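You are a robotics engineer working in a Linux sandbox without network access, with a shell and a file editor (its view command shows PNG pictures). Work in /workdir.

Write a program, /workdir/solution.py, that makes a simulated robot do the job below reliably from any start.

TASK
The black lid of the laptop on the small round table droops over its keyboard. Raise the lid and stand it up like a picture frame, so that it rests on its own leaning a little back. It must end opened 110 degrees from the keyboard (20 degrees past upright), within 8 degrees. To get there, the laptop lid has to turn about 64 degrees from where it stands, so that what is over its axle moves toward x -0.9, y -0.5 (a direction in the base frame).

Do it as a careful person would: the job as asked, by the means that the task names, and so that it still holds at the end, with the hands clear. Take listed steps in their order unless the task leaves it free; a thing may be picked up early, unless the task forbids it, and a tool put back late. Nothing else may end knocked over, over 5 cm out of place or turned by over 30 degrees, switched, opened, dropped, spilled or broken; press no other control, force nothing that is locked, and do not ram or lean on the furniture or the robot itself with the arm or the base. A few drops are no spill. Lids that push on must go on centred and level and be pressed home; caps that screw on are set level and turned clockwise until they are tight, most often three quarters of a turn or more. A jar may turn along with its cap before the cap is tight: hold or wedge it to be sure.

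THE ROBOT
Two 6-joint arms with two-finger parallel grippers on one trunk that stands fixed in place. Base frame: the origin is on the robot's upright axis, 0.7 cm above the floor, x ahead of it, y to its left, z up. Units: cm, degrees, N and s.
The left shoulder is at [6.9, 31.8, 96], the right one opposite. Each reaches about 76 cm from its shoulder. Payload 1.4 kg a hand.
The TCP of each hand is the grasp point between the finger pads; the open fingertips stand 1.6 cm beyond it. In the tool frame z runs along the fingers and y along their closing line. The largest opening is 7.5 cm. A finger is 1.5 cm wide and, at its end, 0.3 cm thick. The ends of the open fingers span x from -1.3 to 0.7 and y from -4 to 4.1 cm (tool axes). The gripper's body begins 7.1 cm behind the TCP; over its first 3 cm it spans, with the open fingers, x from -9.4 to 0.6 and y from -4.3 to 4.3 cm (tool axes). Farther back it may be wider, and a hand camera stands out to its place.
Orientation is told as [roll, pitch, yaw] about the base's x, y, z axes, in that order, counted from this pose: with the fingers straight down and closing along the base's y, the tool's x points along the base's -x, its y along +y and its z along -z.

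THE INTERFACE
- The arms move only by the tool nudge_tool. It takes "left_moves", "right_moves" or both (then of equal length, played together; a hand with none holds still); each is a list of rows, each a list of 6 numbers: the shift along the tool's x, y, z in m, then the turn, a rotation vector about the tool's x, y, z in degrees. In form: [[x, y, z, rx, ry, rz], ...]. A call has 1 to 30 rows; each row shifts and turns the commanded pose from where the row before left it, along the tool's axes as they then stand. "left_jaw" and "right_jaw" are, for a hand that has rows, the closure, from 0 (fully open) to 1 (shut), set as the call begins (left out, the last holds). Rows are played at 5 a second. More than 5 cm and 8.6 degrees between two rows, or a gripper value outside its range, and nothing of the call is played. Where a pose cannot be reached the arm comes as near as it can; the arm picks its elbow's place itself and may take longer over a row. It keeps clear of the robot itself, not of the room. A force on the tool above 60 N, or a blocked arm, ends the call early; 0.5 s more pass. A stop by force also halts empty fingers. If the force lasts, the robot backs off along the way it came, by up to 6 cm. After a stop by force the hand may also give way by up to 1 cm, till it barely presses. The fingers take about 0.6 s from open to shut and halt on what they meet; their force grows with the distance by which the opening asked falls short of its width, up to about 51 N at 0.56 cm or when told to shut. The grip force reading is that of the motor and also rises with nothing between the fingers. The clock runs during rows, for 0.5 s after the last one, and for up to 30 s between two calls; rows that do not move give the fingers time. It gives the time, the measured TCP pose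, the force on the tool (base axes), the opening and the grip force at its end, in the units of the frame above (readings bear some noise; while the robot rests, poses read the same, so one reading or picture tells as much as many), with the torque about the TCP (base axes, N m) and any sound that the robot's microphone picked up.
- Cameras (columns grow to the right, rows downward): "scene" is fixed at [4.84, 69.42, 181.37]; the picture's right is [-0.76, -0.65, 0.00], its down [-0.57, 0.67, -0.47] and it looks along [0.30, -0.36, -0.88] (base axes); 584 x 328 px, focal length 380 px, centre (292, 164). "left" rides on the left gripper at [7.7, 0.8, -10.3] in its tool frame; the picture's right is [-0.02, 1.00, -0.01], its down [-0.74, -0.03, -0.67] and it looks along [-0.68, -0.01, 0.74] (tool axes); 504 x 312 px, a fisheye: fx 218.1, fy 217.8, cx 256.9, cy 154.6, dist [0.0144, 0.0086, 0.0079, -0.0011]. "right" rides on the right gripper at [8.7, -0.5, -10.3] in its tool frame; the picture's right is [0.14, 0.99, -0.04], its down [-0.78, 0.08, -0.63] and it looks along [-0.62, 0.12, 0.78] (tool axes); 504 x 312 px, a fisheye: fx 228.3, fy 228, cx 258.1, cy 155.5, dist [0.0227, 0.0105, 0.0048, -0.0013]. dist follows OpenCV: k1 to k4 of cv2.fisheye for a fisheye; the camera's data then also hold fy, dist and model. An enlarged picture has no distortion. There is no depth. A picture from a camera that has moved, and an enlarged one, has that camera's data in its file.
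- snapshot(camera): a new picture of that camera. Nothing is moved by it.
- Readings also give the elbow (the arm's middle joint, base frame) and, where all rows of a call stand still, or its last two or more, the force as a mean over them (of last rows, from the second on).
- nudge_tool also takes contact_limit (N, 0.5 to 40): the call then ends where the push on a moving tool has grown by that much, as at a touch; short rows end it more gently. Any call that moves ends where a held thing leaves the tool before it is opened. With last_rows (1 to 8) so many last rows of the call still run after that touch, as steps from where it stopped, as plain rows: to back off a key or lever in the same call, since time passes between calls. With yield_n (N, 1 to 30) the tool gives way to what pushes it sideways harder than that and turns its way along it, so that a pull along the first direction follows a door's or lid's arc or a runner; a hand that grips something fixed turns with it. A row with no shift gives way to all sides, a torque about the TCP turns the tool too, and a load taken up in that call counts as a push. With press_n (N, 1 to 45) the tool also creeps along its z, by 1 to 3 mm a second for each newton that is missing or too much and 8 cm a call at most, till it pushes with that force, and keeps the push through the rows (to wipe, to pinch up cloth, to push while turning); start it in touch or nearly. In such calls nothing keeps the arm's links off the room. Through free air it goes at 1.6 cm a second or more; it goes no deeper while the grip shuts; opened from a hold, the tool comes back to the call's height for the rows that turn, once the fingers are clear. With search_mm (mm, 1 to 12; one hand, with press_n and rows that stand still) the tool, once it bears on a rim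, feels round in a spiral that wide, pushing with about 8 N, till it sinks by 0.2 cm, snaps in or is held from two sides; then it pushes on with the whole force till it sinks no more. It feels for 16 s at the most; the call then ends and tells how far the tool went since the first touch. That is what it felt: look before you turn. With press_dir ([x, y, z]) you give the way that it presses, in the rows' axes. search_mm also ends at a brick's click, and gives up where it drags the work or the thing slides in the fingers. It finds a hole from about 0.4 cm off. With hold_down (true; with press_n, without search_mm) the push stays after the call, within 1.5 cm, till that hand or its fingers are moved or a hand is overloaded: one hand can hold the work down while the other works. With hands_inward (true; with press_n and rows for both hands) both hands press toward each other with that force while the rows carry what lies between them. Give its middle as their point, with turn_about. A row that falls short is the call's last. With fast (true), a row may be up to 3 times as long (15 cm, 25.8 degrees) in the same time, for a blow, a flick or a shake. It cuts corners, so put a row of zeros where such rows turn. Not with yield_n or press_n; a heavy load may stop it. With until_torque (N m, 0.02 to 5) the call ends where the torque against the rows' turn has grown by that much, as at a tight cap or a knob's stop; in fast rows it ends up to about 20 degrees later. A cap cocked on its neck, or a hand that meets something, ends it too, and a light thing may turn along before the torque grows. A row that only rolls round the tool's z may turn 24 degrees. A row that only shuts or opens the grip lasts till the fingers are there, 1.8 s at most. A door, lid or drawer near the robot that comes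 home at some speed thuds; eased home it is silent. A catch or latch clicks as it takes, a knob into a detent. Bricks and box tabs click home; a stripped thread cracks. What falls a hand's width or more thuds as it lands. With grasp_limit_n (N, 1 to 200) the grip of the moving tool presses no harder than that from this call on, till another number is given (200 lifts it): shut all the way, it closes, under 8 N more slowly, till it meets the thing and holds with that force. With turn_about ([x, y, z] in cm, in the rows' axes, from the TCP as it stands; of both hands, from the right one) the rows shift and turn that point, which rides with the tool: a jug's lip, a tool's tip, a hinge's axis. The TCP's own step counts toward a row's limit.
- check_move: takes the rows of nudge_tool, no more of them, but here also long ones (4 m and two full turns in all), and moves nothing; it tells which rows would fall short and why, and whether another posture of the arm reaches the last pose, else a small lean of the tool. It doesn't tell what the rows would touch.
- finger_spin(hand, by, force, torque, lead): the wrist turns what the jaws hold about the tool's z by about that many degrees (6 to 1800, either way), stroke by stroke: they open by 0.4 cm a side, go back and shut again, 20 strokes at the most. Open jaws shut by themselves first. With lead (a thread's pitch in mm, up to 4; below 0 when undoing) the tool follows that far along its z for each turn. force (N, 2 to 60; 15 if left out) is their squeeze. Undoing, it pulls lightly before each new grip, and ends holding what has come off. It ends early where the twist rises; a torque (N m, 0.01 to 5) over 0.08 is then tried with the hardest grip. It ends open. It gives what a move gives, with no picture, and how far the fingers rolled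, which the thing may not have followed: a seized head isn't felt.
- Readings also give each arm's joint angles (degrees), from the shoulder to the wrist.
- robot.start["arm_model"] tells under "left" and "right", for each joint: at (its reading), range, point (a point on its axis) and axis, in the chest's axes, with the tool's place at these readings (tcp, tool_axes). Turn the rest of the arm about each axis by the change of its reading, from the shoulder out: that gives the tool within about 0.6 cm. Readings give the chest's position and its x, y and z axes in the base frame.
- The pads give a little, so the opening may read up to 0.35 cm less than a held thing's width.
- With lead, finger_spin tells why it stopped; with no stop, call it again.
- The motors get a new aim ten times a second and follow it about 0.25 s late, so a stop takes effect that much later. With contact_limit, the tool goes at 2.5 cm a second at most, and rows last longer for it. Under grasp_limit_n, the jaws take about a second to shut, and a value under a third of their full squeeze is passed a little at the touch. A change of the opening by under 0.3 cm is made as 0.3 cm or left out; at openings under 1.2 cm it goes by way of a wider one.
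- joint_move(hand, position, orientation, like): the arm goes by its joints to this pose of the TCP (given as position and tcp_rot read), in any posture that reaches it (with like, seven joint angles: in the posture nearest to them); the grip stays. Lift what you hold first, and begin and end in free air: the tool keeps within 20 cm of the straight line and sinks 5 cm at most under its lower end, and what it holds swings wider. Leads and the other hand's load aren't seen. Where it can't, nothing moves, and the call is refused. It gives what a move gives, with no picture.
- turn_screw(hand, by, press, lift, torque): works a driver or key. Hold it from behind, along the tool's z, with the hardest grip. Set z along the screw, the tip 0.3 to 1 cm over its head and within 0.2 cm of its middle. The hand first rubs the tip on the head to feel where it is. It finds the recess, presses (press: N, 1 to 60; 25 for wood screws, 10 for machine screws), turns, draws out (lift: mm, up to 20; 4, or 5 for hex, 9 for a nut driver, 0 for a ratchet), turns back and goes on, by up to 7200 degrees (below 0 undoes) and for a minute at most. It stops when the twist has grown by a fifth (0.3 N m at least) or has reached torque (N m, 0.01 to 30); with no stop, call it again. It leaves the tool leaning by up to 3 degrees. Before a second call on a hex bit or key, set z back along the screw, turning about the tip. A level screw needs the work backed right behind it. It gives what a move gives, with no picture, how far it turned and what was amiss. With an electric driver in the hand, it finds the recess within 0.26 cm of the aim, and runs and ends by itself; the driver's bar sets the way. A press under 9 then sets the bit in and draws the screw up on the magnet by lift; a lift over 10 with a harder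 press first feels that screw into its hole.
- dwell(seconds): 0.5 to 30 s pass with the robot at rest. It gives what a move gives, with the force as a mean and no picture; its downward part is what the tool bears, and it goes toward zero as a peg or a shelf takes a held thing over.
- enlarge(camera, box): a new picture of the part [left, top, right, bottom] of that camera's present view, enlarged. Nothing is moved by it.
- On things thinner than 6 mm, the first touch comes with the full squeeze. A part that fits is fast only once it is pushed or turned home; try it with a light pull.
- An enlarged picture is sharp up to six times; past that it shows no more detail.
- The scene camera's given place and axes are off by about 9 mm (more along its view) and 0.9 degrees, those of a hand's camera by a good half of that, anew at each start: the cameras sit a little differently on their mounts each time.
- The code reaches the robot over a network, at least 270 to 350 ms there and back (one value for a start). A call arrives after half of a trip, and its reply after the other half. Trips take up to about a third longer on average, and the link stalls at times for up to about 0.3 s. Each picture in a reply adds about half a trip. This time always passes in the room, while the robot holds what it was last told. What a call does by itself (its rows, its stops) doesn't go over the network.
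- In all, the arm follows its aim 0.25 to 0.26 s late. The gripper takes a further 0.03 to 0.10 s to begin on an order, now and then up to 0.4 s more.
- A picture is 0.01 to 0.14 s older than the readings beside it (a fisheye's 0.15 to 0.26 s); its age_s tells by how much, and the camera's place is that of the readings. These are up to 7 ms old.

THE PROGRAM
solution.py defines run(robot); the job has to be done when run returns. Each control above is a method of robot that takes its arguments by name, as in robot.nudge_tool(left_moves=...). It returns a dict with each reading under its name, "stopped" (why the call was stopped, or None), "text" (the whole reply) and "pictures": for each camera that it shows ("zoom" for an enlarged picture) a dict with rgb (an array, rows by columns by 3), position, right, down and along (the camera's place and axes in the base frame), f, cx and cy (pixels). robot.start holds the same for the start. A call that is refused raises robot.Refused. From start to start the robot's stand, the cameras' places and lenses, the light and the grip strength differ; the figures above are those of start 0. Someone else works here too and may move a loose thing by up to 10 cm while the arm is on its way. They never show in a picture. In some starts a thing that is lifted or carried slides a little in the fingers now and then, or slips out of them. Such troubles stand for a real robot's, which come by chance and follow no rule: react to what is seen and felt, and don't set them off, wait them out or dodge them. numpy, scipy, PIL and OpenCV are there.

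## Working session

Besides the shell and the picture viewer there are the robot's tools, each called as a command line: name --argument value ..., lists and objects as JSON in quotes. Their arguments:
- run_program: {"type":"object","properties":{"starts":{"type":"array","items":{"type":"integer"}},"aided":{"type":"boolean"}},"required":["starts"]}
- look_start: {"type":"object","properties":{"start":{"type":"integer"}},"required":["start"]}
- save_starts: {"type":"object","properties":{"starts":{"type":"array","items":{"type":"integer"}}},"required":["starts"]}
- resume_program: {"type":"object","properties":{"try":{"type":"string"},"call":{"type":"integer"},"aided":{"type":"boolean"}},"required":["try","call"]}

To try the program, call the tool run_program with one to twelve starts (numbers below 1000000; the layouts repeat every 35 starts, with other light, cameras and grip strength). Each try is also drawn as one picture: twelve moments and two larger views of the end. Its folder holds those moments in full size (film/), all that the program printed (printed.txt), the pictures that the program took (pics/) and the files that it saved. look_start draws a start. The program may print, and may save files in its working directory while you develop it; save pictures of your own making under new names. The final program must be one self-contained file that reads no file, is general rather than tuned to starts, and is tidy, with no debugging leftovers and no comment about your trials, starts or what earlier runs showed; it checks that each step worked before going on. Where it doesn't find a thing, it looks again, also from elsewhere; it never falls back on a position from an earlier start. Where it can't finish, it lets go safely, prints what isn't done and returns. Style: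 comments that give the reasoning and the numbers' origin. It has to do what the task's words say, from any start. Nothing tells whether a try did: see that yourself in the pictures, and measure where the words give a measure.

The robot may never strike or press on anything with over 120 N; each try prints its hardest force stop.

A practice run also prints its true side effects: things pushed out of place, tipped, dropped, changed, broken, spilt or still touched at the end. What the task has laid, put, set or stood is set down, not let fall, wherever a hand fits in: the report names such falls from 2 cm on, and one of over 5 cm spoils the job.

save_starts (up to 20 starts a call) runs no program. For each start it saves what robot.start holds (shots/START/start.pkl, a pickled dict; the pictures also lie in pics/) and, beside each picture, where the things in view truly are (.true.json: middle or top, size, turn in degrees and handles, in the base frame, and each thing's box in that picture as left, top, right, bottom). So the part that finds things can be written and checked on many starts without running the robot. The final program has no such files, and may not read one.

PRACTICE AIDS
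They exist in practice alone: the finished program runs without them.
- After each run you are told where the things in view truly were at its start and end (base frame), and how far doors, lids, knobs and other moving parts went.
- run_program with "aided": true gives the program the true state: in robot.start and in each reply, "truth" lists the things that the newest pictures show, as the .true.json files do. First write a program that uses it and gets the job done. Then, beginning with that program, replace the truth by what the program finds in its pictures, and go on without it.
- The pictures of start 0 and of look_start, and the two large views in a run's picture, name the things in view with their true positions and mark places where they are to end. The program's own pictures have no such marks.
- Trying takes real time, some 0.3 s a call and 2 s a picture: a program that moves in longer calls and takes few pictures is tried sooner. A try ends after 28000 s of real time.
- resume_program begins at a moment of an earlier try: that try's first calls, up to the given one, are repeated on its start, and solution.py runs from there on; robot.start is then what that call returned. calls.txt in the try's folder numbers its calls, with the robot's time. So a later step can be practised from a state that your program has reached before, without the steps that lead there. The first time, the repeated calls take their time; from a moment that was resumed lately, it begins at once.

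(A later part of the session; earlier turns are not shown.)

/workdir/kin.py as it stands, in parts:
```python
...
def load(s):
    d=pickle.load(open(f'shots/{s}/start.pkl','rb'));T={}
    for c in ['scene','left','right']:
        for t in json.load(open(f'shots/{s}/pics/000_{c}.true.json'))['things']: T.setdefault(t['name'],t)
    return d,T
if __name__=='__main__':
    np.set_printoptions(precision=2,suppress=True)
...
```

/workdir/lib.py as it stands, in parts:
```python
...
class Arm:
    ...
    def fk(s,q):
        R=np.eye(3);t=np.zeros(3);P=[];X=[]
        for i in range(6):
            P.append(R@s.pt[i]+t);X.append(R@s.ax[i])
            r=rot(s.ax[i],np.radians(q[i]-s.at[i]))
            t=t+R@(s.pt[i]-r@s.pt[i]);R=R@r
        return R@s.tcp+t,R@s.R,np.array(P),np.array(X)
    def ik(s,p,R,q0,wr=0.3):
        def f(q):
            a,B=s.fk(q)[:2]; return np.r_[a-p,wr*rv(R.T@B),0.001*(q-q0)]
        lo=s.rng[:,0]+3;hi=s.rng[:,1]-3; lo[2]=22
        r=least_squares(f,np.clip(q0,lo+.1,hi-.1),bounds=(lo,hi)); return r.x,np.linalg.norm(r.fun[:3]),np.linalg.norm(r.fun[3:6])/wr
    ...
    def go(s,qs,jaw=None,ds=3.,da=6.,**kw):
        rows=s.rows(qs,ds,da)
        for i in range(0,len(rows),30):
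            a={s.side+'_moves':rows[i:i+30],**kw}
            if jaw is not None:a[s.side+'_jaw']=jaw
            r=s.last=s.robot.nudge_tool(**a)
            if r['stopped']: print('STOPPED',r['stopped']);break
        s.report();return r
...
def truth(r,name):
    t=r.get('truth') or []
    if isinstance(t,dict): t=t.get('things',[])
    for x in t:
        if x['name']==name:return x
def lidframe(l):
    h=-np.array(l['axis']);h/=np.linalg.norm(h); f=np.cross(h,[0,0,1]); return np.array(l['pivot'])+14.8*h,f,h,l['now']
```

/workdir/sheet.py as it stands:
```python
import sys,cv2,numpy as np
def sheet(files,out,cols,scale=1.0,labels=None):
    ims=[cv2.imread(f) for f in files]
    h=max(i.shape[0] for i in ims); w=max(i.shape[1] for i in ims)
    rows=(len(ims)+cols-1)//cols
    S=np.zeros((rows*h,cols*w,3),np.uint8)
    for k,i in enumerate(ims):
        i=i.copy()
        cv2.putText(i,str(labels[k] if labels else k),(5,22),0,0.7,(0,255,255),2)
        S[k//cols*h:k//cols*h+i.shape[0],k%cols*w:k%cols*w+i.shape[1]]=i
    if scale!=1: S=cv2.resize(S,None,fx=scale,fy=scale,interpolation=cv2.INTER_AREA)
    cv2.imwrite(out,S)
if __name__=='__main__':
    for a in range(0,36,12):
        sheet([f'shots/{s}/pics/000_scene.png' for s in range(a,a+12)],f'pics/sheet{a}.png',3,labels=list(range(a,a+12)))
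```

run_program --starts '[13]'

```text
start 13: the program ran to its end; ended at 25 s after 10 calls; force stops 0; side effects: none; picture: runs/007_start13/film.png
truly, at the start (base frame, cm): laptop lid middle [60.2, 0.1, 84.8], turned to 60.0 degrees (shut 0.0, open 130.0); parts carton middle [54.8, 32.0, 78.4], turned 108.0 degrees; parts box lid middle [54.7, 22.8, 78.0], turned 103.0 degrees; small parts box middle [54.7, 22.8, 75.8], turned 103.0 degrees; small screwdriver middle [29.1, 13.0, 74.1], turned -37.0 degrees; adapter lead middle [62.5, -21.8, 73.7]; water bottle middle [70.2, 20.5, 87.0], turned 47.0 degrees; small screwdriver middle [33.7, 1.0, 74.1], turned 66.0 degrees; bottle cap middle [70.2, 20.5, 101.8], turned 47.0 degrees; laptop middle [66.4, -0.8, 74.1], turned 172.0 degrees; usb cable middle [76.9, -10.6, 73.4]
truly, at the end (base frame, cm): laptop lid middle [60.2, 0.1, 84.8], turned to 60.0 degrees (shut 0.0, open 130.0); parts carton middle [54.8, 32.0, 78.4], turned 108.0 degrees; parts box lid middle [54.7, 22.8, 78.0], turned 103.0 degrees; small parts box middle [54.7, 22.8, 75.8], turned 103.0 degrees; small screwdriver middle [29.1, 13.0, 74.1], turned -37.0 degrees; water bottle middle [70.2, 20.5, 87.0], turned 47.0 degrees; small screwdriver middle [33.7, 1.0, 74.1], turned 66.0 degrees; bottle cap middle [70.2, 20.5, 101.8], turned 47.0 degrees; laptop cable plug middle [61.7, -15.8, 74.2], turned 172.0 degrees; adapter lead middle [62.5, -21.8, 73.7]; laptop middle [66.4, -0.8, 74.1], turned 172.0 degrees
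truly, parts that move: laptop lid turns from 0 (shut) to 130 (open) degrees: 60 at the start, 60 to 60 on the way, 60 at the end
t=3.3 p [ 64.29 -29.89 105.8 ] dp [ 0.03 -0.08 -0.92] dR [-0.19  1.07 -0.19] dq [-0.03  0.7   0.17  0.2   0.14 -0.17] F [0.8, -1.0, -1.4] w 7.5 fkerr 0.02 0.07
[ 31.27  11.98 129.75 -78.88 132.35  18.26] 0.0002844998473734036 0.0017012148730348375
t=7.2 p [ 52.25 -13.99 111.57] dp [ 0.25  0.01 -0.43] dR [-0.45  0.6  -0.02] dq [-0.17  0.52 -0.15  0.38 -0.25  0.04] F [3.2, 1.7, -0.7] w 7.5 fkerr 0.04 0.09
{'position': array([ 25.13, -48.03, 160.97]), 'right': array([ 0.93, -0.36,  0.  ]), 'down': array([-0.29, -0.75, -0.59]), 'along': array([ 0.21,  0.55, -0.81]), 'f': 699.2, 'cx': 234.3, 'cy': 185.1, 'age_s': 0.046, 'rgb': (328, 584, 3)}
[ 31.27  11.98 129.75 -78.88 132.35  18.26] 1.6458338215156972e-08 1.5972861108578242e-07
t=10.0 p [ 52.14 -14.01 111.6 ] dp [ 0.14 -0.01 -0.4 ] dR [-0.45  0.6  -0.02] dq [-0.17  0.32  0.05  0.28 -0.15 -0.06] F [2.6, 1.2, -1.1] w 0.0 fkerr 0.04 0.07
{'position': array([ 25.13, -48.03, 160.97]), 'right': array([ 0.93, -0.36,  0.  ]), 'down': array([-0.29, -0.75, -0.59]), 'along': array([ 0.21,  0.55, -0.81]), 'f': 699.2, 'cx': 236.1, 'cy': 185.1, 'age_s': 0.055, 'rgb': (328, 584, 3)}
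[ 27.85  20.13 132.14 -85.   129.39 112.1 ] 0.271854172552192 2.395370418688749
t=15.4 p [ 52.06 -13.95 112.68] dp [-0.05  0.07  0.43] dR [-0.25 -0.23 -0.23] dq [ 0.15 -0.43 -0.34  0.4   0.21 -0.6 ] F [-0.5, -0.1, 1.5] w 7.46 fkerr 0.07 0.11
{'position': array([ 25.13, -48.03, 160.97]), 'right': array([ 0.93, -0.36,  0.  ]), 'down': array([-0.29, -0.75, -0.59]), 'along': array([ 0.21,  0.55, -0.81]), 'f': 711.1, 'cx': 226.8, 'cy': 173.3, 'age_s': 0.092, 'rgb': (328, 584, 3)}
[ 37.34  22.75 117.96 -80.76 137.68 -75.84] 0.0002339727259133373 0.0031909920659230723
t=24.7 p [ 51.97 -14.23 112.07] dp [-0.03 -0.23  0.07] dR [ 0.3  -0.28  0.  ] dq [-0.24 -0.25  0.34 -0.24 -0.18  0.24] F [-2.4, -2.9, 1.2] w 0.0 fkerr 0.01 0.08
{'position': array([ 25.13, -48.03, 160.97]), 'right': array([ 0.93, -0.36,  0.  ]), 'down': array([-0.29, -0.75, -0.59]), 'along': array([ 0.21,  0.55, -0.81]), 'f': 715.2, 'cx': 238.6, 'cy': 206.2, 'age_s': 0.058, 'rgb': (328, 584, 3)}
```

View /workdir/runs/007_start13/geo.png

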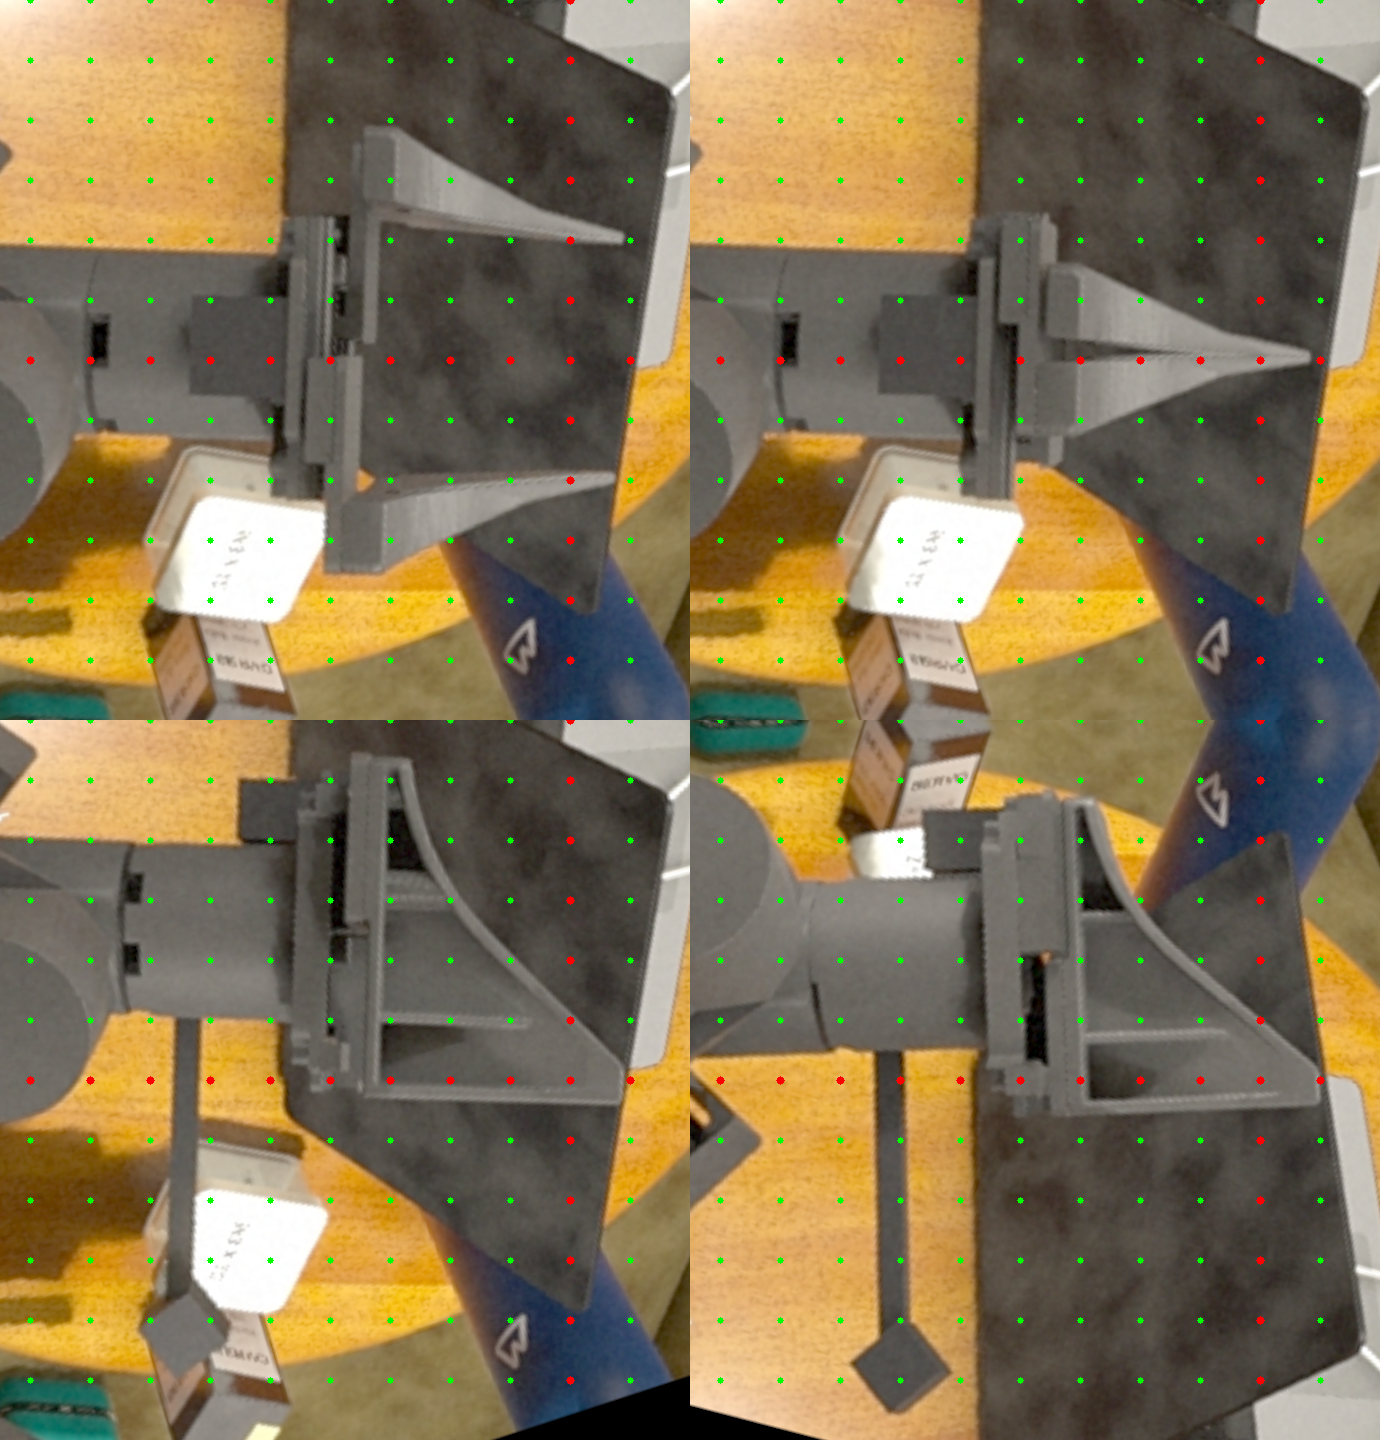

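```bash
cd /workdir; cat > solution.py <<'E'
import sys; sys.path.insert(0,'/workdir')
from lib import *
def run(robot):
    a=Arm(robot,'right')
    l=truth(robot.start,'laptop lid')
    O,f,h,th0=lidframe(l);up=np.array([0,0,1.])
    r1=6.3;dl=np.radians(15)
    def pose(th,w,out=0,dz=0):
        t=np.radians(th/2);b=f*np.cos(t)+up*np.sin(t);c=-f*np.sin(t)+up*np.cos(t)
        z=h*np.cos(dl)-c*np.sin(dl);x=-b;y=np.cross(z,x);R=np.c_[x,y,z]
        tip=O+r1*f-(14.8-2.8+out)*h+dz*up
        return tip-R@[0.7,-(w/2+0.3),1.6],R
    q,e,er=a.ik(*pose(th0,0,8,2.5),np.array([0,80,60,0,20,60.]));print(q,e,er)
    qm=a.q.copy();qm[3]=0;qm[0]=-15
    a.go([qm,q],jaw=1.0)
    qs=[]
    for o in [5,2,0]:
        q,e,er=a.ik(*pose(th0,0,o,1.8),q);qs.append(q)
    a.go(qs,ds=1.5)
    q,e,er=a.ik(*pose(th0,0,0,-1.5),q);a.go([q],ds=.7)
    th=th0
    for w in [2.5,3.5,4.2,4.8,5.4,6,6.5,7,7.5,7.5]:
        q,e,er=a.ik(*pose(th,w,0,-2.5),q)
        r=a.go([q,q,q],jaw=1-w/7.5)
        l=truth(robot.snapshot(camera='right'),'laptop lid') or truth(robot.snapshot(camera='scene'),'laptop lid')
        th=l['now'];print('   ',w,'th',th,l['pivot'],l['axis'],'grip',r['right_gripper_force'],r['right_wrist_torque'])
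    robot.snapshot(camera='scene')
E
python3 -c "import solution"
```

```text
(no output)
```

run_program --starts '[8]' --aided true

```text
start 8: the program ran to its end; ended at 30 s after 24 calls; force stops 0; side effects: laptop is still touched; laptop lid is still touched; adapter lead is still touched; picture: runs/008_start8/film.png
truly, at the start (base frame, cm): laptop lid middle [62.9, -11.0, 85.1], turned to 50.5 degrees (shut 0.0, open 130.0); laptop cable plug middle [60.7, -26.5, 75.5], turned 164.0 degrees; adapter lead middle [60.8, -32.6, 75.0]; small screwdriver middle [39.6, -6.1, 75.4], turned 140.0 degrees; parts carton middle [62.7, 21.1, 79.6], turned 75.0 degrees; parts box lid middle [60.1, 11.9, 79.4], turned 77.0 degrees; small parts box middle [60.1, 11.9, 77.1], turned 77.0 degrees; small screwdriver middle [34.8, 1.3, 75.4], turned -67.0 degrees; laptop middle [67.5, -12.3, 75.5], turned 164.0 degrees; water bottle middle [75.0, 11.0, 88.3], turned 54.0 degrees; usb cable middle [77.4, -24.0, 74.4]; bottle cap middle [75.0, 11.0, 103.1], turned 54.0 degrees
truly, at the end (base frame, cm): laptop lid middle [60.1, -9.4, 86.4], turned to 63.5 degrees (shut 0.0, open 130.0); laptop cable plug middle [58.6, -25.4, 75.5], turned 159.0 degrees; adapter lead middle [59.3, -31.6, 75.3]; laptop middle [66.6, -11.9, 75.5], turned 159.0 degrees; usb cable middle [77.2, -24.8, 74.4]; small screwdriver middle [39.6, -6.1, 75.4], turned 140.0 degrees; parts carton middle [62.7, 21.1, 79.6], turned 75.0 degrees; parts box lid middle [60.1, 11.9, 79.4], turned 77.0 degrees; small parts box middle [60.1, 11.9, 77.1], turned 77.0 degrees; usb plug middle [84.3, -9.1, 75.1], turned 111.0 degrees; small screwdriver middle [34.8, 1.3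, 75.4], turned -67.0 degrees; water bottle middle [75.0, 11.0, 88.3], turned 54.0 degrees; bottle cap middle [75.0, 11.0, 103.1], turned 54.0 degrees
truly, parts that move: laptop lid turns from 0 (shut) to 130 (open) degrees: 50.5 at the start, 50.4 to 63.5 on the way, 63.5 at the end
5  2.73] F [-6.5, -0.5, 8.3] w 0.0 fkerr 0.07 0.08
t=12.0 p [ 58.92 -23.89  78.66] dp [ 0.28 -0.37  2.93] dR [ 3.11 -1.27  1.75] dq [-0.61 -1.78 -1.29  0.96 -4.12  1.51] F [4.8, -4.2, 5.3] w 2.48 fkerr 0.04 0.09
    2.5 th 50.5 [52.3, -23.4, 76.2] [-0.28, -0.96, 0.0] grip 0.1 [-0.5, 0.57, 0.6]
t=13.9 p [ 58.75 -23.73  79.04] dp [ 0.27 -0.39  2.88] dR [ 3.37 -1.96  2.08] dq [-0.67 -1.67 -1.07 -0.29 -4.53  1.7 ] F [1.2, -2.4, 5.8] w 3.44 fkerr 0.06 0.11
    3.5 th 50.4 [52.3, -23.4, 76.2] [-0.28, -0.96, 0.0] grip 0.1 [0.0, 0.05, -0.04]
t=15.9 p [ 58.57 -23.64  79.2 ] dp [ 0.21 -0.43  2.73] dR [ 3.82 -2.35  2.55] dq [-0.79 -1.01 -1.46 -0.72 -5.4   1.71] F [5.6, -4.0, 2.3] w 3.81 fkerr 0.03 0.07
    4.2 th 50.7 [52.2, -23.3, 76.2] [-0.28, -0.96, 0.0] grip 0.1 [0.73, 0.07, 0.25]
t=17.8 p [ 58.43 -23.57  79.31] dp [ 0.17 -0.47  2.58] dR [ 3.86 -3.13  2.82] dq [-0.9  -0.8  -1.39 -1.55 -5.68  1.39] F [6.0, -3.3, 1.4] w 4.03 fkerr 0.06 0.08
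    4.8 th 52.2 [52.1, -23.2, 76.2] [-0.28, -0.96, 0.0] grip 0.1 [0.68, 0.02, 0.42]
t=19.7 p [ 58.24 -23.54  79.54] dp [ 0.12 -0.56  2.56] dR [ 3.95 -3.93  3.2 ] dq [-1.01 -0.59 -1.38 -2.22 -6.31  0.99] F [3.8, -3.0, 2.3] w 4.66 fkerr 0.02 0.13
    5.4 th 55.5 [52.0, -23.1, 76.2] [-0.29, -0.96, 0.0] grip 0.0 [0.65, -0.06, 0.35]
t=21.6 p [ 57.76 -23.36  79.84] dp [-0.16 -0.52  2.63] dR [ 4.53 -3.31  3.64] dq [-1.05 -0.7  -1.1  -2.11 -6.83  1.55] F [4.3, -3.7, 2.0] w 5.37 fkerr 0.04 0.06
    6 th 57.6 [51.5, -22.6, 76.2] [-0.31, -0.95, 0.0] grip 0.0 [0.87, -0.09, 0.46]
t=23.5 p [ 57.42 -23.23  80.02] dp [-0.35 -0.5   2.61] dR [ 4.93 -2.74  4.06] dq [-1.06 -0.54 -1.2  -1.53 -7.39  1.46] F [5.0, -3.9, 1.7] w 5.81 fkerr 0.07 0.07
    6.5 th 59.3 [51.2, -22.3, 76.2] [-0.33, -0.95, 0.0] grip 0.0 [0.82, -0.06, 0.53]
t=25.4 p [ 57.02 -23.03  80.24] dp [-0.6  -0.41  2.64] dR [ 5.21 -2.25  4.21] dq [-1.06 -0.76 -0.71 -1.74 -7.63  2.03] F [4.0, -3.8, 2.4] w 6.4 fkerr 0.04 0.03
    7 th 61.2 [50.9, -21.9, 76.2] [-0.34, -0.94, 0.0] grip 0.1 [0.98, -0.02, 0.54]
t=27.2 p [ 56.78 -22.9   80.4 ] dp [-0.68 -0.39  2.62] dR [ 5.52 -1.66  4.47] dq [-1.08 -0.56 -1.09 -1.11 -7.99  2.13] F [2.1, -3.9, 2.9] w 6.81 fkerr 0.06 0.08
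    7.5 th 63.3 [50.7, -21.7, 76.2] [-0.35, -0.94, 0.0] grip 0.0 [0.84, -0.04, 0.43]
t=29.2 p [ 56.59 -22.81  80.45] dp [-0.8  -0.33  2.7 ] dR [ 5.55 -0.78  4.53] dq [-1.1  -0.79 -1.11  0.08 -7.88  2.05] F [5.2, -4.4, 1.5] w 6.88 fkerr 0.03 0.09
    7.5 th 63.4 [50.5, -21.6, 76.2] [-0.36, -0.93, 0.0] grip 0.1 [1.04, 0.04, 0.44]
```

```bash
cd /workdir/runs/008_start8; ls pics | tr '\n' ' '; head -5 printed.txt; python3 -c "
import sys; sys.path.insert(0,'/workdir')
from sheet import sheet; import glob
f=sorted(glob.glob('pics/*right.png'));g=sorted(glob.glob('pics/*scene.png'))
sheet([f[1],f[4],f[-1],g[-1]],'v.png',2)
import cv2,numpy as np
i=cv2.imread('v.png');cv2.imwrite('v.png',(255*(i/255.)**.6).astype('u1'))"
```

```text
000_left.json 000_left.png 000_right.json 000_right.png 000_scene.json 000_scene.png 007_right.json 007_right.png 009_right.json 009_right.png 011_right.json 011_right.png 014_right.json 014_right.png 016_right.json 016_right.png 018_right.json 018_right.png 021_right.json 021_right.png 023_right.json 023_right.png 025_right.json 025_right.png 028_right.json 028_right.png 029_scene.json 029_scene.png [-20.11  73.45  55.8   39.74  13.8  -14.71] 0.0006405268847466823 0.00611318533956931
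t=6.2 p [ 56.76 -31.58  79.78] dp [-0.04  0.08  0.14] dR [-0.53 -0.21  0.15] dq [ 0.21 -0.45  0.2   0.36  0.4  -0.49] F [-7.9, 8.1, 3.2] w 0.0 fkerr 0.07 0.1
t=8.6 p [ 58.66 -24.03  78.28] dp [-0.38 -0.05 -0.66] dR [0.53 0.52 0.23] dq [-0.2   0.86  0.2  -0.25 -0.65 -0.16] F [5.9, -2.5, -3.4] w 0.0 fkerr 0.01 0.07
t=10.5 p [ 59.16 -24.21  77.8 ] dp [ 0.12 -0.23  2.16] dR [ 1.55  1.68 -0.39] dq [-0.3  -2.45  0.57  1.29 -0.85  2.73] F [-6.5, -0.5, 8.3] w 0.0 fkerr 0.07 0.08
t=12.0 p [ 58.92 -23.89  78.66] dp [ 0.28 -0.37  2.93] dR [ 3.11 -1.27  1.75] dq [-0.61 -1.78 -1.29  0.96 -4.12  1.51] F [4.8, -4.2, 5.3] w 2.48 fkerr 0.04 0.09
```

View /workdir/runs/008_start8/v.png

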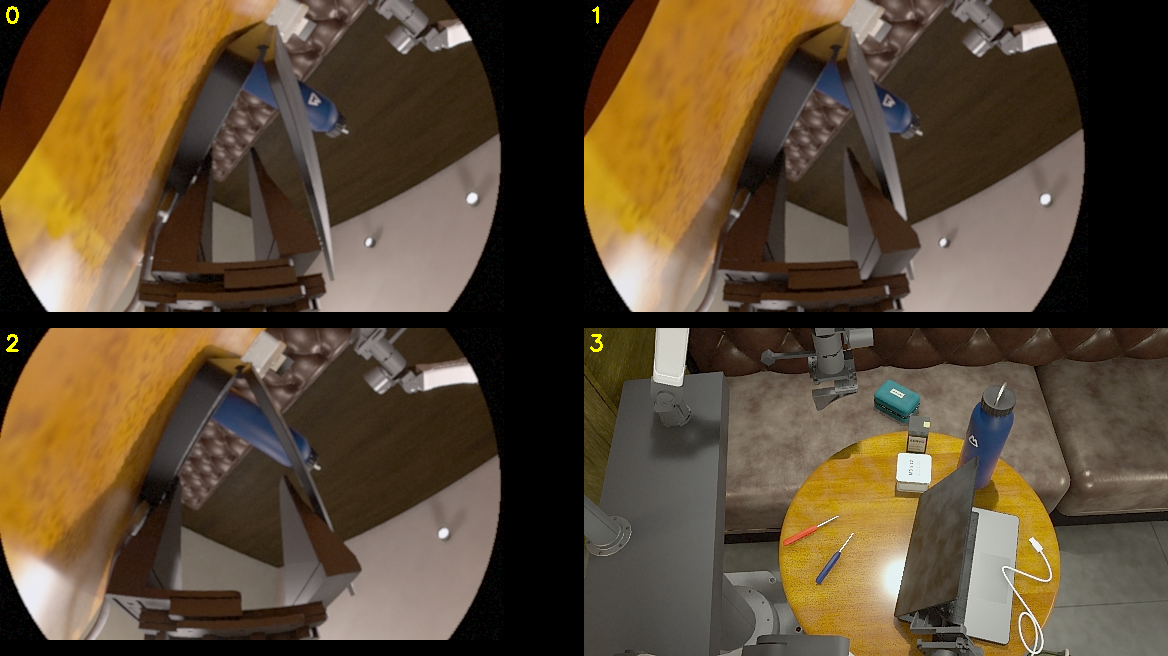

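```bash
cd /workdir; cat > geo.py <<'E'
from lib import *
import json
UP=np.array([0,0,1.])
class FakeRobot:
    def __init__(s,n): s.start=pickle.load(open(f'/workdir/shots/{n}/start.pkl','rb'))
def things(n):
    T={}
    for c in ['scene','left','right']:
        for t in json.load(open(f'/workdir/shots/{n}/pics/000_{c}.true.json'))['things']: T.setdefault(t['name'],t)
    return T
def hand_balls(w):
    g=w/2;B=[]
    for s in (1,-1):
        for z,xs,t0,t1 in [(1.6,(.7,-.6),0,.25),(0,(.7,-2),0,.55),(-2,(.7,-3.8),.1,1.1),(-4,(.7,-6),.3,2.),(-6.3,(.7,-4,-9.4),.4,2.8)]:
            for x in xs:
                for t in (t0,t1): B.append((x,s*(g+t),z,0,s if z>-5 else 0))
    for x in (.6,-4.4,-9.4):
        for y in (-4.3,0,4.3):
            for z in (-7.1,-9.3): B.append((x,y,z,0,0))
    B+=[(-4.5,0,-12,3,0),(-4.5,0,-16,3.2,0),(-8.3,0,-11,1.8,0),(9,0,-11.8,1.9,0),(2,0,-12.2,.6,0),(5.5,0,-12.2,.6,0)]
    return np.array(B)
def arm_balls(a,q,HB):
    p,R,P,X=a.fk(q)
    pts=[HB[:,:3]@R.T+p];rad=[HB[:,3]]
    w5=p+R@[-4.5,0,-16.5]; e=P[4]-w5; e/=np.linalg.norm(e)
    ex=[w5+4.5*e,P[3],(P[3]+w5)/2+3*e]+[P[2]+(P[3]-P[2])*k for k in (0,.25,.5,.75)]
    return p,R,np.vstack(pts+[ex]),np.r_[HB[:,3],3.8,3.8,3.5,4.5,3.8,3.6,3.5],np.r_[HB[:,4],[0]*7]
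def sbox(L,c,hs):
    d=np.abs(L-c)-hs; return np.linalg.norm(np.maximum(d,0),axis=1)+np.minimum(d.max(1),0)
def scyl(L,cx,cy,r,z0,z1):
    d=np.c_[np.hypot(L[:,0]-cx,L[:,1]-cy)-r,np.abs(L[:,2]-(z0+z1)/2)-(z1-z0)/2]; return np.linalg.norm(np.maximum(d,0),axis=1)+np.minimum(d.max(1),0)
def slid(L,th):
    t=np.radians(th);c,s=np.cos(t),np.sin(t)
    return sbox(np.c_[L[:,0]*c+L[:,2]*s,L[:,1],-L[:,0]*s+L[:,2]*c],[11.1,0,.48],[11.2,14.8,.35])
def sbase(L): return sbox(L,[11.5,0,-.75],[11.4,14.8,.75])
def edge(th,h,r=22.25,n=0.15):
    t=np.radians(th);return np.array([r*np.cos(t)-n*np.sin(t),h,r*np.sin(t)+n*np.cos(t)])
E
cat > study1.py <<'E'
from geo import *
def hook(a,O,A,th,hc,bot,q0,w=7.5,sgn=1,walign=1.0):
    HB=hand_balls(w)
    def f(q,info=False):
        p,R,B,rad,fin=arm_balls(a,q,HB);L=(B-O)@A;Rl=A.T@R
        c=(p+R@[0.0,sgn*w/2,-0.3]-O)@A
        z=Rl[:,2];phi=np.degrees(np.arctan2(-z[2],z[0]));y=sgn*Rl[:,1]
        dl=(slid(L,th)-rad)[fin!=sgn];db=np.minimum(scyl(L,*bot,4.3,-1.5,24),scyl(L,*bot,3.2,0,33))-rad
        if info: return f"e{np.linalg.norm(c-edge(th,hc)):.1f} phi{phi:.0f} sum{phi+th:.0f} zh{z[1]:.2f} yh{y[1]:.2f} lid{dl.min():.1f} bot{db.min():.1f} q{q.round(0)}"
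        return np.r_[5*(c-edge(th,hc)),0.02*(phi+th-170),walign*y[1],0.5*z[1],3*np.maximum(0,0.8-dl),3*np.maximum(0,2-db)]
    lo=a.rng[:,0]+3;hi=a.rng[:,1]-3;lo[2]=22
    r=least_squares(f,np.clip(q0,lo+.1,hi-.1),bounds=(lo,hi));return r.x,f(r.x,True),r.cost
if __name__=='__main__':
  for s in [33,8,3,5,19]:
    rb=FakeRobot(s);T=things(s);O,f,h,th0=lidframe(T['laptop lid']);A=np.c_[f,h,UP];bot=((np.array(T['water bottle']['centre'])-O)@A)[:2]
    a=Arm(rb,'left');print('start',s,th0,bot)
    for th in [th0,62,80,110]:
        for hc in [-4,5]:
            res=[hook(a,O,A,th,hc,bot,np.array([20,70,50,30,90,r6]),sgn=sg) for sg,r6 in [(1,90),(1,-90),(-1,90),(-1,-90)]]
            k=np.argmin([r[2] for r in res]);print('  ',th,hc,k,res[k][1])
E
time python3 study1.py
```

```text
start 33 45.7 [10.45 26.57]
   45.7 -4 3 e0.0 phi19 sum65 zh-0.64 yh0.40 lid1.4 bot12.8 q[  28.   81.   22.    3.   68. -115.]
   45.7 5 3 e0.0 phi29 sum75 zh-0.56 yh0.43 lid2.5 bot4.9 q[  21.   76.   22.   18.   66. -115.]
   62 -4 3 e0.0 phi39 sum101 zh-0.79 yh0.38 lid1.6 bot13.2 q[  25.   71.   22.   27.   51. -115.]
   62 5 3 e0.0 phi43 sum105 zh-0.65 yh0.41 lid2.9 bot4.9 q[  20.   68.   22.   38.   57. -115.]
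   80 -4 3 e0.0 phi60 sum140 zh-0.90 yh0.29 lid0.8 bot12.7 q[  23.   66.   22.   44.   34. -112.]
   80 5 2 e0.0 phi68 sum148 zh-0.28 yh0.09 lid2.9 bot8.1 q[ 18.  62.  22.  72.  77. 103.]
   110 -4 1 e0.0 phi60 sum170 zh0.00 yh0.00 lid5.9 bot28.9 q[ 48.  42.  61.  53. 108. -56.]
   110 5 0 e0.0 phi60 sum170 zh0.00 yh0.00 lid5.8 bot14.1 q[ 24.  35.  65.  51.  97. 103.]
start 8 50.5 [12.16 24.58]
   50.5 -4 0 e0.4 phi-3 sum48 zh-0.03 yh-0.21 lid0.7 bot13.3 q[ 37.  87.  22. -22. 109. 101.]
   50.5 5 3 e0.0 phi22 sum72 zh-0.57 yh0.41 lid2.3 bot2.9 q[  30.   78.   22.    9.   68. -115.]
   62 -4 0 e0.0 phi20 sum82 zh-0.12 yh-0.31 lid3.5 bot12.5 q[ 36.  75.  22.  14. 102. 115.]
   62 5 2 e0.0 phi46 sum108 zh-0.44 yh0.28 lid0.8 bot4.3 q[ 25.  73.  22.  38.  70. 115.]
   80 -4 2 e0.0 phi59 sum139 zh-0.47 yh0.14 lid0.8 bot14.6 q[ 34.  67.  22.  53.  72. 115.]
   80 5 2 e0.0 phi62 sum142 zh-0.32 yh0.11 lid2.5 bot7.6 q[ 27.  64.  22.  63.  76. 106.]
   110 -4 1 e0.0 phi60 sum170 zh-0.00 yh-0.00 lid5.9 bot29.1 q[ 55.  55.  38.  63. 108. -56.]
   110 5 1 e0.0 phi60 sum170 zh-0.00 yh0.00 lid5.9 bot22.3 q[ 46.  37.  70.  47. 104. -64.]
start 3 60.4 [11.58 23.05]
   60.4 -4 3 e0.0 phi47 sum107 zh-0.82 yh0.35 lid1.3 bot9.6 q[  28.   71.   22.   34.   44. -115.]
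   60.4 5 3 e0.0 phi48 sum109 zh-0.56 yh0.45 lid3.5 bot2.0 q[  25.   67.   22.   45.   62. -115.]
   62 -4 3 e0.0 phi48 sum110 zh-0.85 yh0.33 lid1.1 bot9.5 q[  28.   70.   22.   35.   41. -115.]
   62 5 3 e0.0 phi49 sum111 zh-0.56 yh0.45 lid3.6 bot2.0 q[  25.   66.   22.   47.   62. -115.]
   80 -4 1 e0.0 phi74 sum154 zh-0.65 yh-0.11 lid1.0 bot10.3 q[ 32.  62.  22.  68.  55. -79.]
   80 5 1 e0.0 phi72 sum152 zh-0.36 yh-0.09 lid4.8 bot8.5 q[ 29.  60.  22.  77.  73. -82.]
   110 -4 3 e0.0 phi60 sum170 zh-0.00 yh0.00 lid5.8 bot23.2 q[ 48.  51.  39.  65. 106. -61.]
   110 5 3 e0.0 phi60 sum170 zh-0.00 yh-0.00 lid5.8 bot16.6 q[ 39.  35.  66.  51. 101. -70.]
start 5 51.5 [12.83 24.51]
   51.5 -4 3 e0.0 phi62 sum113 zh-0.86 yh0.35 lid0.8 bot11.3 q[  18.   70.   22.   44.   39. -115.]
   51.5 5 3 e0.0 phi60 sum111 zh-0.75 yh0.37 lid2.3 bot3.4 q[  12.   67.   22.   54.   46. -115.]
   62 -4 3 e0.0 phi70 sum132 zh-0.90 yh0.30 lid0.8 bot10.6 q[  18.   67.   22.   52.   33. -110.]
   62 5 3 e0.0 phi66 sum128 zh-0.81 yh0.32 lid2.0 bot2.0 q[  11.   64.   22.   64.   39. -115.]
   80 -4 2 e0.0 phi84 sum164 zh-0.25 yh0.01 lid3.3 bot14.9 q[ 24.  56.  29.  85.  78. 110.]
   80 5 2 e0.0 phi84 sum164 zh-0.14 yh0.01 lid4.5 bot7.8 q[ 16.  49.  39.  85.  83. 101.]
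   110 -4 3 e0.0 phi60 sum170 zh-0.00 yh0.00 lid5.8 bot25.1 q[ 44.  35.  64.  56. 108. -55.]
   110 5 2 e0.0 phi60 sum170 zh0.00 yh-0.00 lid5.8 bot18.5 q[ 34.  22.  85.  47. 104. -64.]
start 19 46.8 [10.81 21.15]
   46.8 -4 2 e0.0 phi85 sum132 zh-0.50 yh0.18 lid0.8 bot7.2 q[-16.  68.  22.  79.  62. 115.]
   46.8 5 2 e0.0 phi82 sum129 zh-0.10 yh0.17 lid2.6 bot2.0 q[-19.  64.  22.  85.  85. 108.]
   62 -4 2 e0.0 phi91 sum153 zh-0.47 yh0.02 lid0.8 bot7.6 q[-16.  59.  31.  85.  62. 105.]
   62 5 2 e0.0 phi86 sum148 zh-0.11 yh0.06 lid4.5 bot2.0 q[-19.  51.  39.  85.  84. 101.]
   80 -4 2 e0.0 phi88 sum168 zh-0.08 yh0.00 lid5.2 bot12.1 q[ -6.  41.  51.  85.  87. 111.]
   80 5 2 e0.0 phi89 sum169 zh-0.02 yh0.00 lid5.8 bot4.8 q[-16.  36.  58.  85.  89. 101.]
   110 -4 2 e0.0 phi60 sum170 zh-0.00 yh0.00 lid5.8 bot21.4 q[ 14.  20.  86.  51. 109. -52.]
   110 5 3 e0.0 phi60 sum170 zh-0.00 yh0.00 lid5.8 bot14.6 q[  3.   7. 102.  44. 105. -63.]
real	0m24.917s
user	0m24.327s
sys	0m0.182s
```

```bash
cd /workdir; cat > study2.py <<'E'
from geo import *
def stab(L): return scyl(L,-1,8,31.5,-4.5,-1.5)
def lever(a,O,A,th,f1,h1,q0,w=7.5,sgn=1,qp=None):
    HB=hand_balls(w);g=w/2
    t=np.radians(th);u=np.array([np.cos(t),0,np.sin(t)]);n=np.array([-np.sin(t),0,np.cos(t)])
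    ist=np.r_[(HB[:,4]==sgn)&(HB[:,2]>-1),[False]*7]
    isc=np.r_[(HB[:,0]==-9.4)&(HB[:,1]*sgn<0),[False]*7]
    def f(q,info=False):
        p,R,B,rad,fin=arm_balls(a,q,HB);L=(B-O)@A;Rl=A.T@R
        tip=(p+R@[0.7,sgn*(g+.25),1.6]-O)@A
        c=(p+R@[-9.4,-sgn*(g+2.8),-6.5]-O)@A
        dl=(slid(L,th)-rad)[~isc];db=(np.minimum(sbase(L),stab(L))-rad)[~ist]
        if info: return f"tip{tip.round(1)} r2 {c@u:.1f} n{c@n:.1f} ch{c[1]:.1f} z{Rl[:,2]} lid{dl.min():.1f} base{db.min():.1f} q{q.round(0)}"
        return np.r_[5*(tip[[0,2]]-[f1,0]),.7*(tip[1]-h1),5*(c@n-0.1),3*max(0,-12.5-c[1]),0.2*(c@u-20),3*np.maximum(0,1-dl),3*np.maximum(0,1.0-db)]
    lo=a.rng[:,0]+8;hi=a.rng[:,1]-8;lo[2]=25
    r=least_squares(f,np.clip(q0,lo+.1,hi-.1),bounds=(lo,hi));return r.x,f(r.x,True),r.cost
if __name__=='__main__':
  for s in [33,8,5]:
    rb=FakeRobot(s);T=things(s);O,f,h,th0=lidframe(T['laptop lid']);A=np.c_[f,h,UP]
    a=Arm(rb,'right');print('start',s,th0)
    for f1 in [15,10.5]:
      for th,w in [(45,0),(55,7.5),(75,7.5),(90,7.5),(110,7.5)]:
            res=[lever(a,O,A,th,f1,-10,np.array([0,70,40,50,50,r6]),w=w,sgn=sg) for sg,r6 in [(1,60),(1,-60),(-1,60),(-1,-60)]]
            k=np.argmin([r[2] for r in res]);print('  ',th,k,res[k][1])
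E
time python3 study2.py
```

```text
start 33 45.7
   45 1 tip[ 15.  -10.4   0.4] r2 18.6 n0.3 ch-12.6 z[ 0.21  0.87 -0.45] lid0.6 base0.5 q[  5.  86.  25.  26.  38. -65.]
   55 1 tip[ 14.5 -11.7   0.4] r2 20.3 n0.2 ch-12.6 z[ 0.48  0.8  -0.36] lid0.3 base1.0 q[  6.  67.  69. -18.  51. -73.]
   75 2 tip[ 14.7 -11.5   0.4] r2 13.4 n-0.2 ch-12.6 z[ 0.24  0.9  -0.35] lid1.2 base0.5 q[  4.  72.  59.  -3.  35. -32.]
   90 1 tip[ 14.1 -13.5   0.9] r2 11.1 n-0.8 ch-12.8 z[ 0.51  0.84 -0.2 ] lid0.9 base-0.1 q[   6.   68.   89.  -51.   48. -110.]
   110 3 tip[ 14.8 -12.7   1.1] r2 4.2 n0.3 ch-13.1 z[ 0.33  0.05 -0.94] lid0.6 base0.2 q[  18.   81.   25.   56.   96. -108.]
   45 3 tip[ 10.3 -13.2   0.5] r2 18.7 n0.3 ch-12.5 z[ 0.36  0.58 -0.73] lid-0.2 base0.5 q[ 7. 74. 40. 32. 63. -6.]
   55 1 tip[ 10.6 -10.    0. ] r2 20.1 n0.1 ch-12.5 z[ 0.04  0.94 -0.35] lid0.7 base0.8 q[  4.  86.  25.  32.  26. -93.]
   75 1 tip[ 10.5 -11.2   0.1] r2 16.0 n0.1 ch-11.1 z[ 0.29  0.86 -0.41] lid0.8 base0.8 q[   7.   62.   78.  -12.   42. -102.]
   90 1 tip[ 10.3 -12.1   0.2] r2 13.2 n0.1 ch-10.8 z[ 0.41  0.83 -0.37] lid0.7 base0.8 q[   8.   59.   92.  -31.   48. -110.]
   110 3 tip[ 10.4 -14.3   0.4] r2 10.1 n0.0 ch-12.1 z[ 0.05  0.39 -0.92] lid0.9 base0.5 q[ 12.  78.  25.  66.  70. -87.]
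start 8 50.5
   45 2 tip[15.  -9.9  0.4] r2 18.8 n0.1 ch-12.5 z[ 0.15  0.89 -0.42] lid1.0 base0.4 q[ -6.  79.  39.  26.  32. -40.]
   55 3 tip[ 14.8 -12.8   0.1] r2 19.8 n0.4 ch-12.5 z[ 0.14  0.87 -0.48] lid-0.3 base2.0 q[ -7.  73.  45.  32.  33. -25.]
   75 3 tip[ 14.7 -11.5   0.4] r2 13.4 n-0.2 ch-12.6 z[ 0.24  0.9  -0.35] lid1.2 base0.5 q[ -6.  62.  81. -11.  32. -36.]
   90 2 tip[ 14.8 -12.9   0.4] r2 8.0 n0.0 ch-12.6 z[ 0.05  0.2  -0.98] lid0.8 base0.7 q[   5.   78.   25.   70.   80. -105.]
   110 3 tip[ 14.9 -11.9   0.2] r2 4.0 n0.0 ch-11.8 z[ 0.29 -0.2  -0.94] lid0.9 base0.8 q[  13.   72.   44.   54.  108. -110.]
   45 2 tip[ 10.5 -10.3   0.4] r2 18.6 n0.1 ch-12.5 z[ 0.14  0.85 -0.51] lid0.5 base0.5 q[ -6.  71.  53.  26.  36. -22.]
   55 1 tip[10.5 -9.9  0. ] r2 20.2 n0.1 ch-11.5 z[-0.02  0.92 -0.39] lid0.8 base0.9 q[  -6.   73.   48.   38.   25. -110.]
   75 3 tip[ 10.7 -10.4  -0. ] r2 15.7 n0.2 ch-10.2 z[ 0.08  0.86 -0.51] lid-0.2 base1.0 q[ -3.  61.  69.  21.  35. -38.]
   90 3 tip[ 10.4 -10.5   0.3] r2 13.3 n-0.1 ch-8.8 z[-0.13  0.58 -0.8 ] lid0.7 base0.6 q[  2.  78.  25.  73.  53. -79.]
   110 3 tip[ 10.5 -11.3   0. ] r2 9.8 n0.1 ch-12.3 z[-0.08  0.1  -0.99] lid1.6 base0.9 q[   8.   77.   25.   79.   83. -110.]
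start 5 51.5
   45 3 tip[15.  -9.9  0.4] r2 18.8 n0.1 ch-12.5 z[ 0.15  0.89 -0.42] lid1.0 base0.4 q[ 10.  84.  31.  23.  35. -33.]
   55 3 tip[ 15.  -13.   -0.1] r2 19.6 n0.2 ch-13.2 z[ 0.08  0.88 -0.47] lid0.1 base2.0 q[  9.  84.  25.  39.  33. -23.]
   75 1 tip[ 14.8 -13.    0.3] r2 13.0 n-0.1 ch-12.6 z[ 0.41  0.86 -0.31] lid0.9 base0.4 q[  12.   63.   92.  -40.   46. -110.]
   90 3 tip[ 14.6 -14.3   0.7] r2 9.1 n-0.2 ch-12.6 z[ 0.1   0.44 -0.89] lid2.6 base0.2 q[ 17.  70.  43.  51.  68. -86.]
   110 3 tip[ 14.9 -11.4   0.4] r2 4.0 n0.1 ch-12.8 z[ 0.31 -0.09 -0.95] lid0.7 base0.6 q[  28.   79.   31.   58.  104. -110.]
   45 3 tip[ 10.5 -10.3   0.4] r2 18.6 n0.1 ch-12.5 z[ 0.14  0.85 -0.51] lid0.5 base0.5 q[ 11.  74.  48.  22.  39. -14.]
   55 1 tip[ 10.5 -10.   -0. ] r2 20.2 n0.1 ch-11.1 z[-0.07  0.9  -0.42] lid0.9 base1.0 q[  11.   82.   31.   44.   28. -107.]
   75 3 tip[ 10.5 -11.6  -0. ] r2 15.9 n0.1 ch-12.8 z[-0.12  0.85 -0.51] lid0.6 base1.6 q[ 11.  83.  25.  59.  32. -55.]
   90 3 tip[ 10.3 -11.5   0.3] r2 13.5 n-0.1 ch-11.7 z[-0.14  0.69 -0.71] lid0.9 base0.6 q[ 15.  80.  25.  67.  46. -75.]
   110 3 tip[ 10.5 -12.4   0.2] r2 9.9 n0.1 ch-12.5 z[-0.05  0.26 -0.96] lid1.2 base0.8 q[ 22.  78.  25.  73.  75. -98.]
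real	0m7.577s
user	0m7.180s
sys	0m0.152s
```

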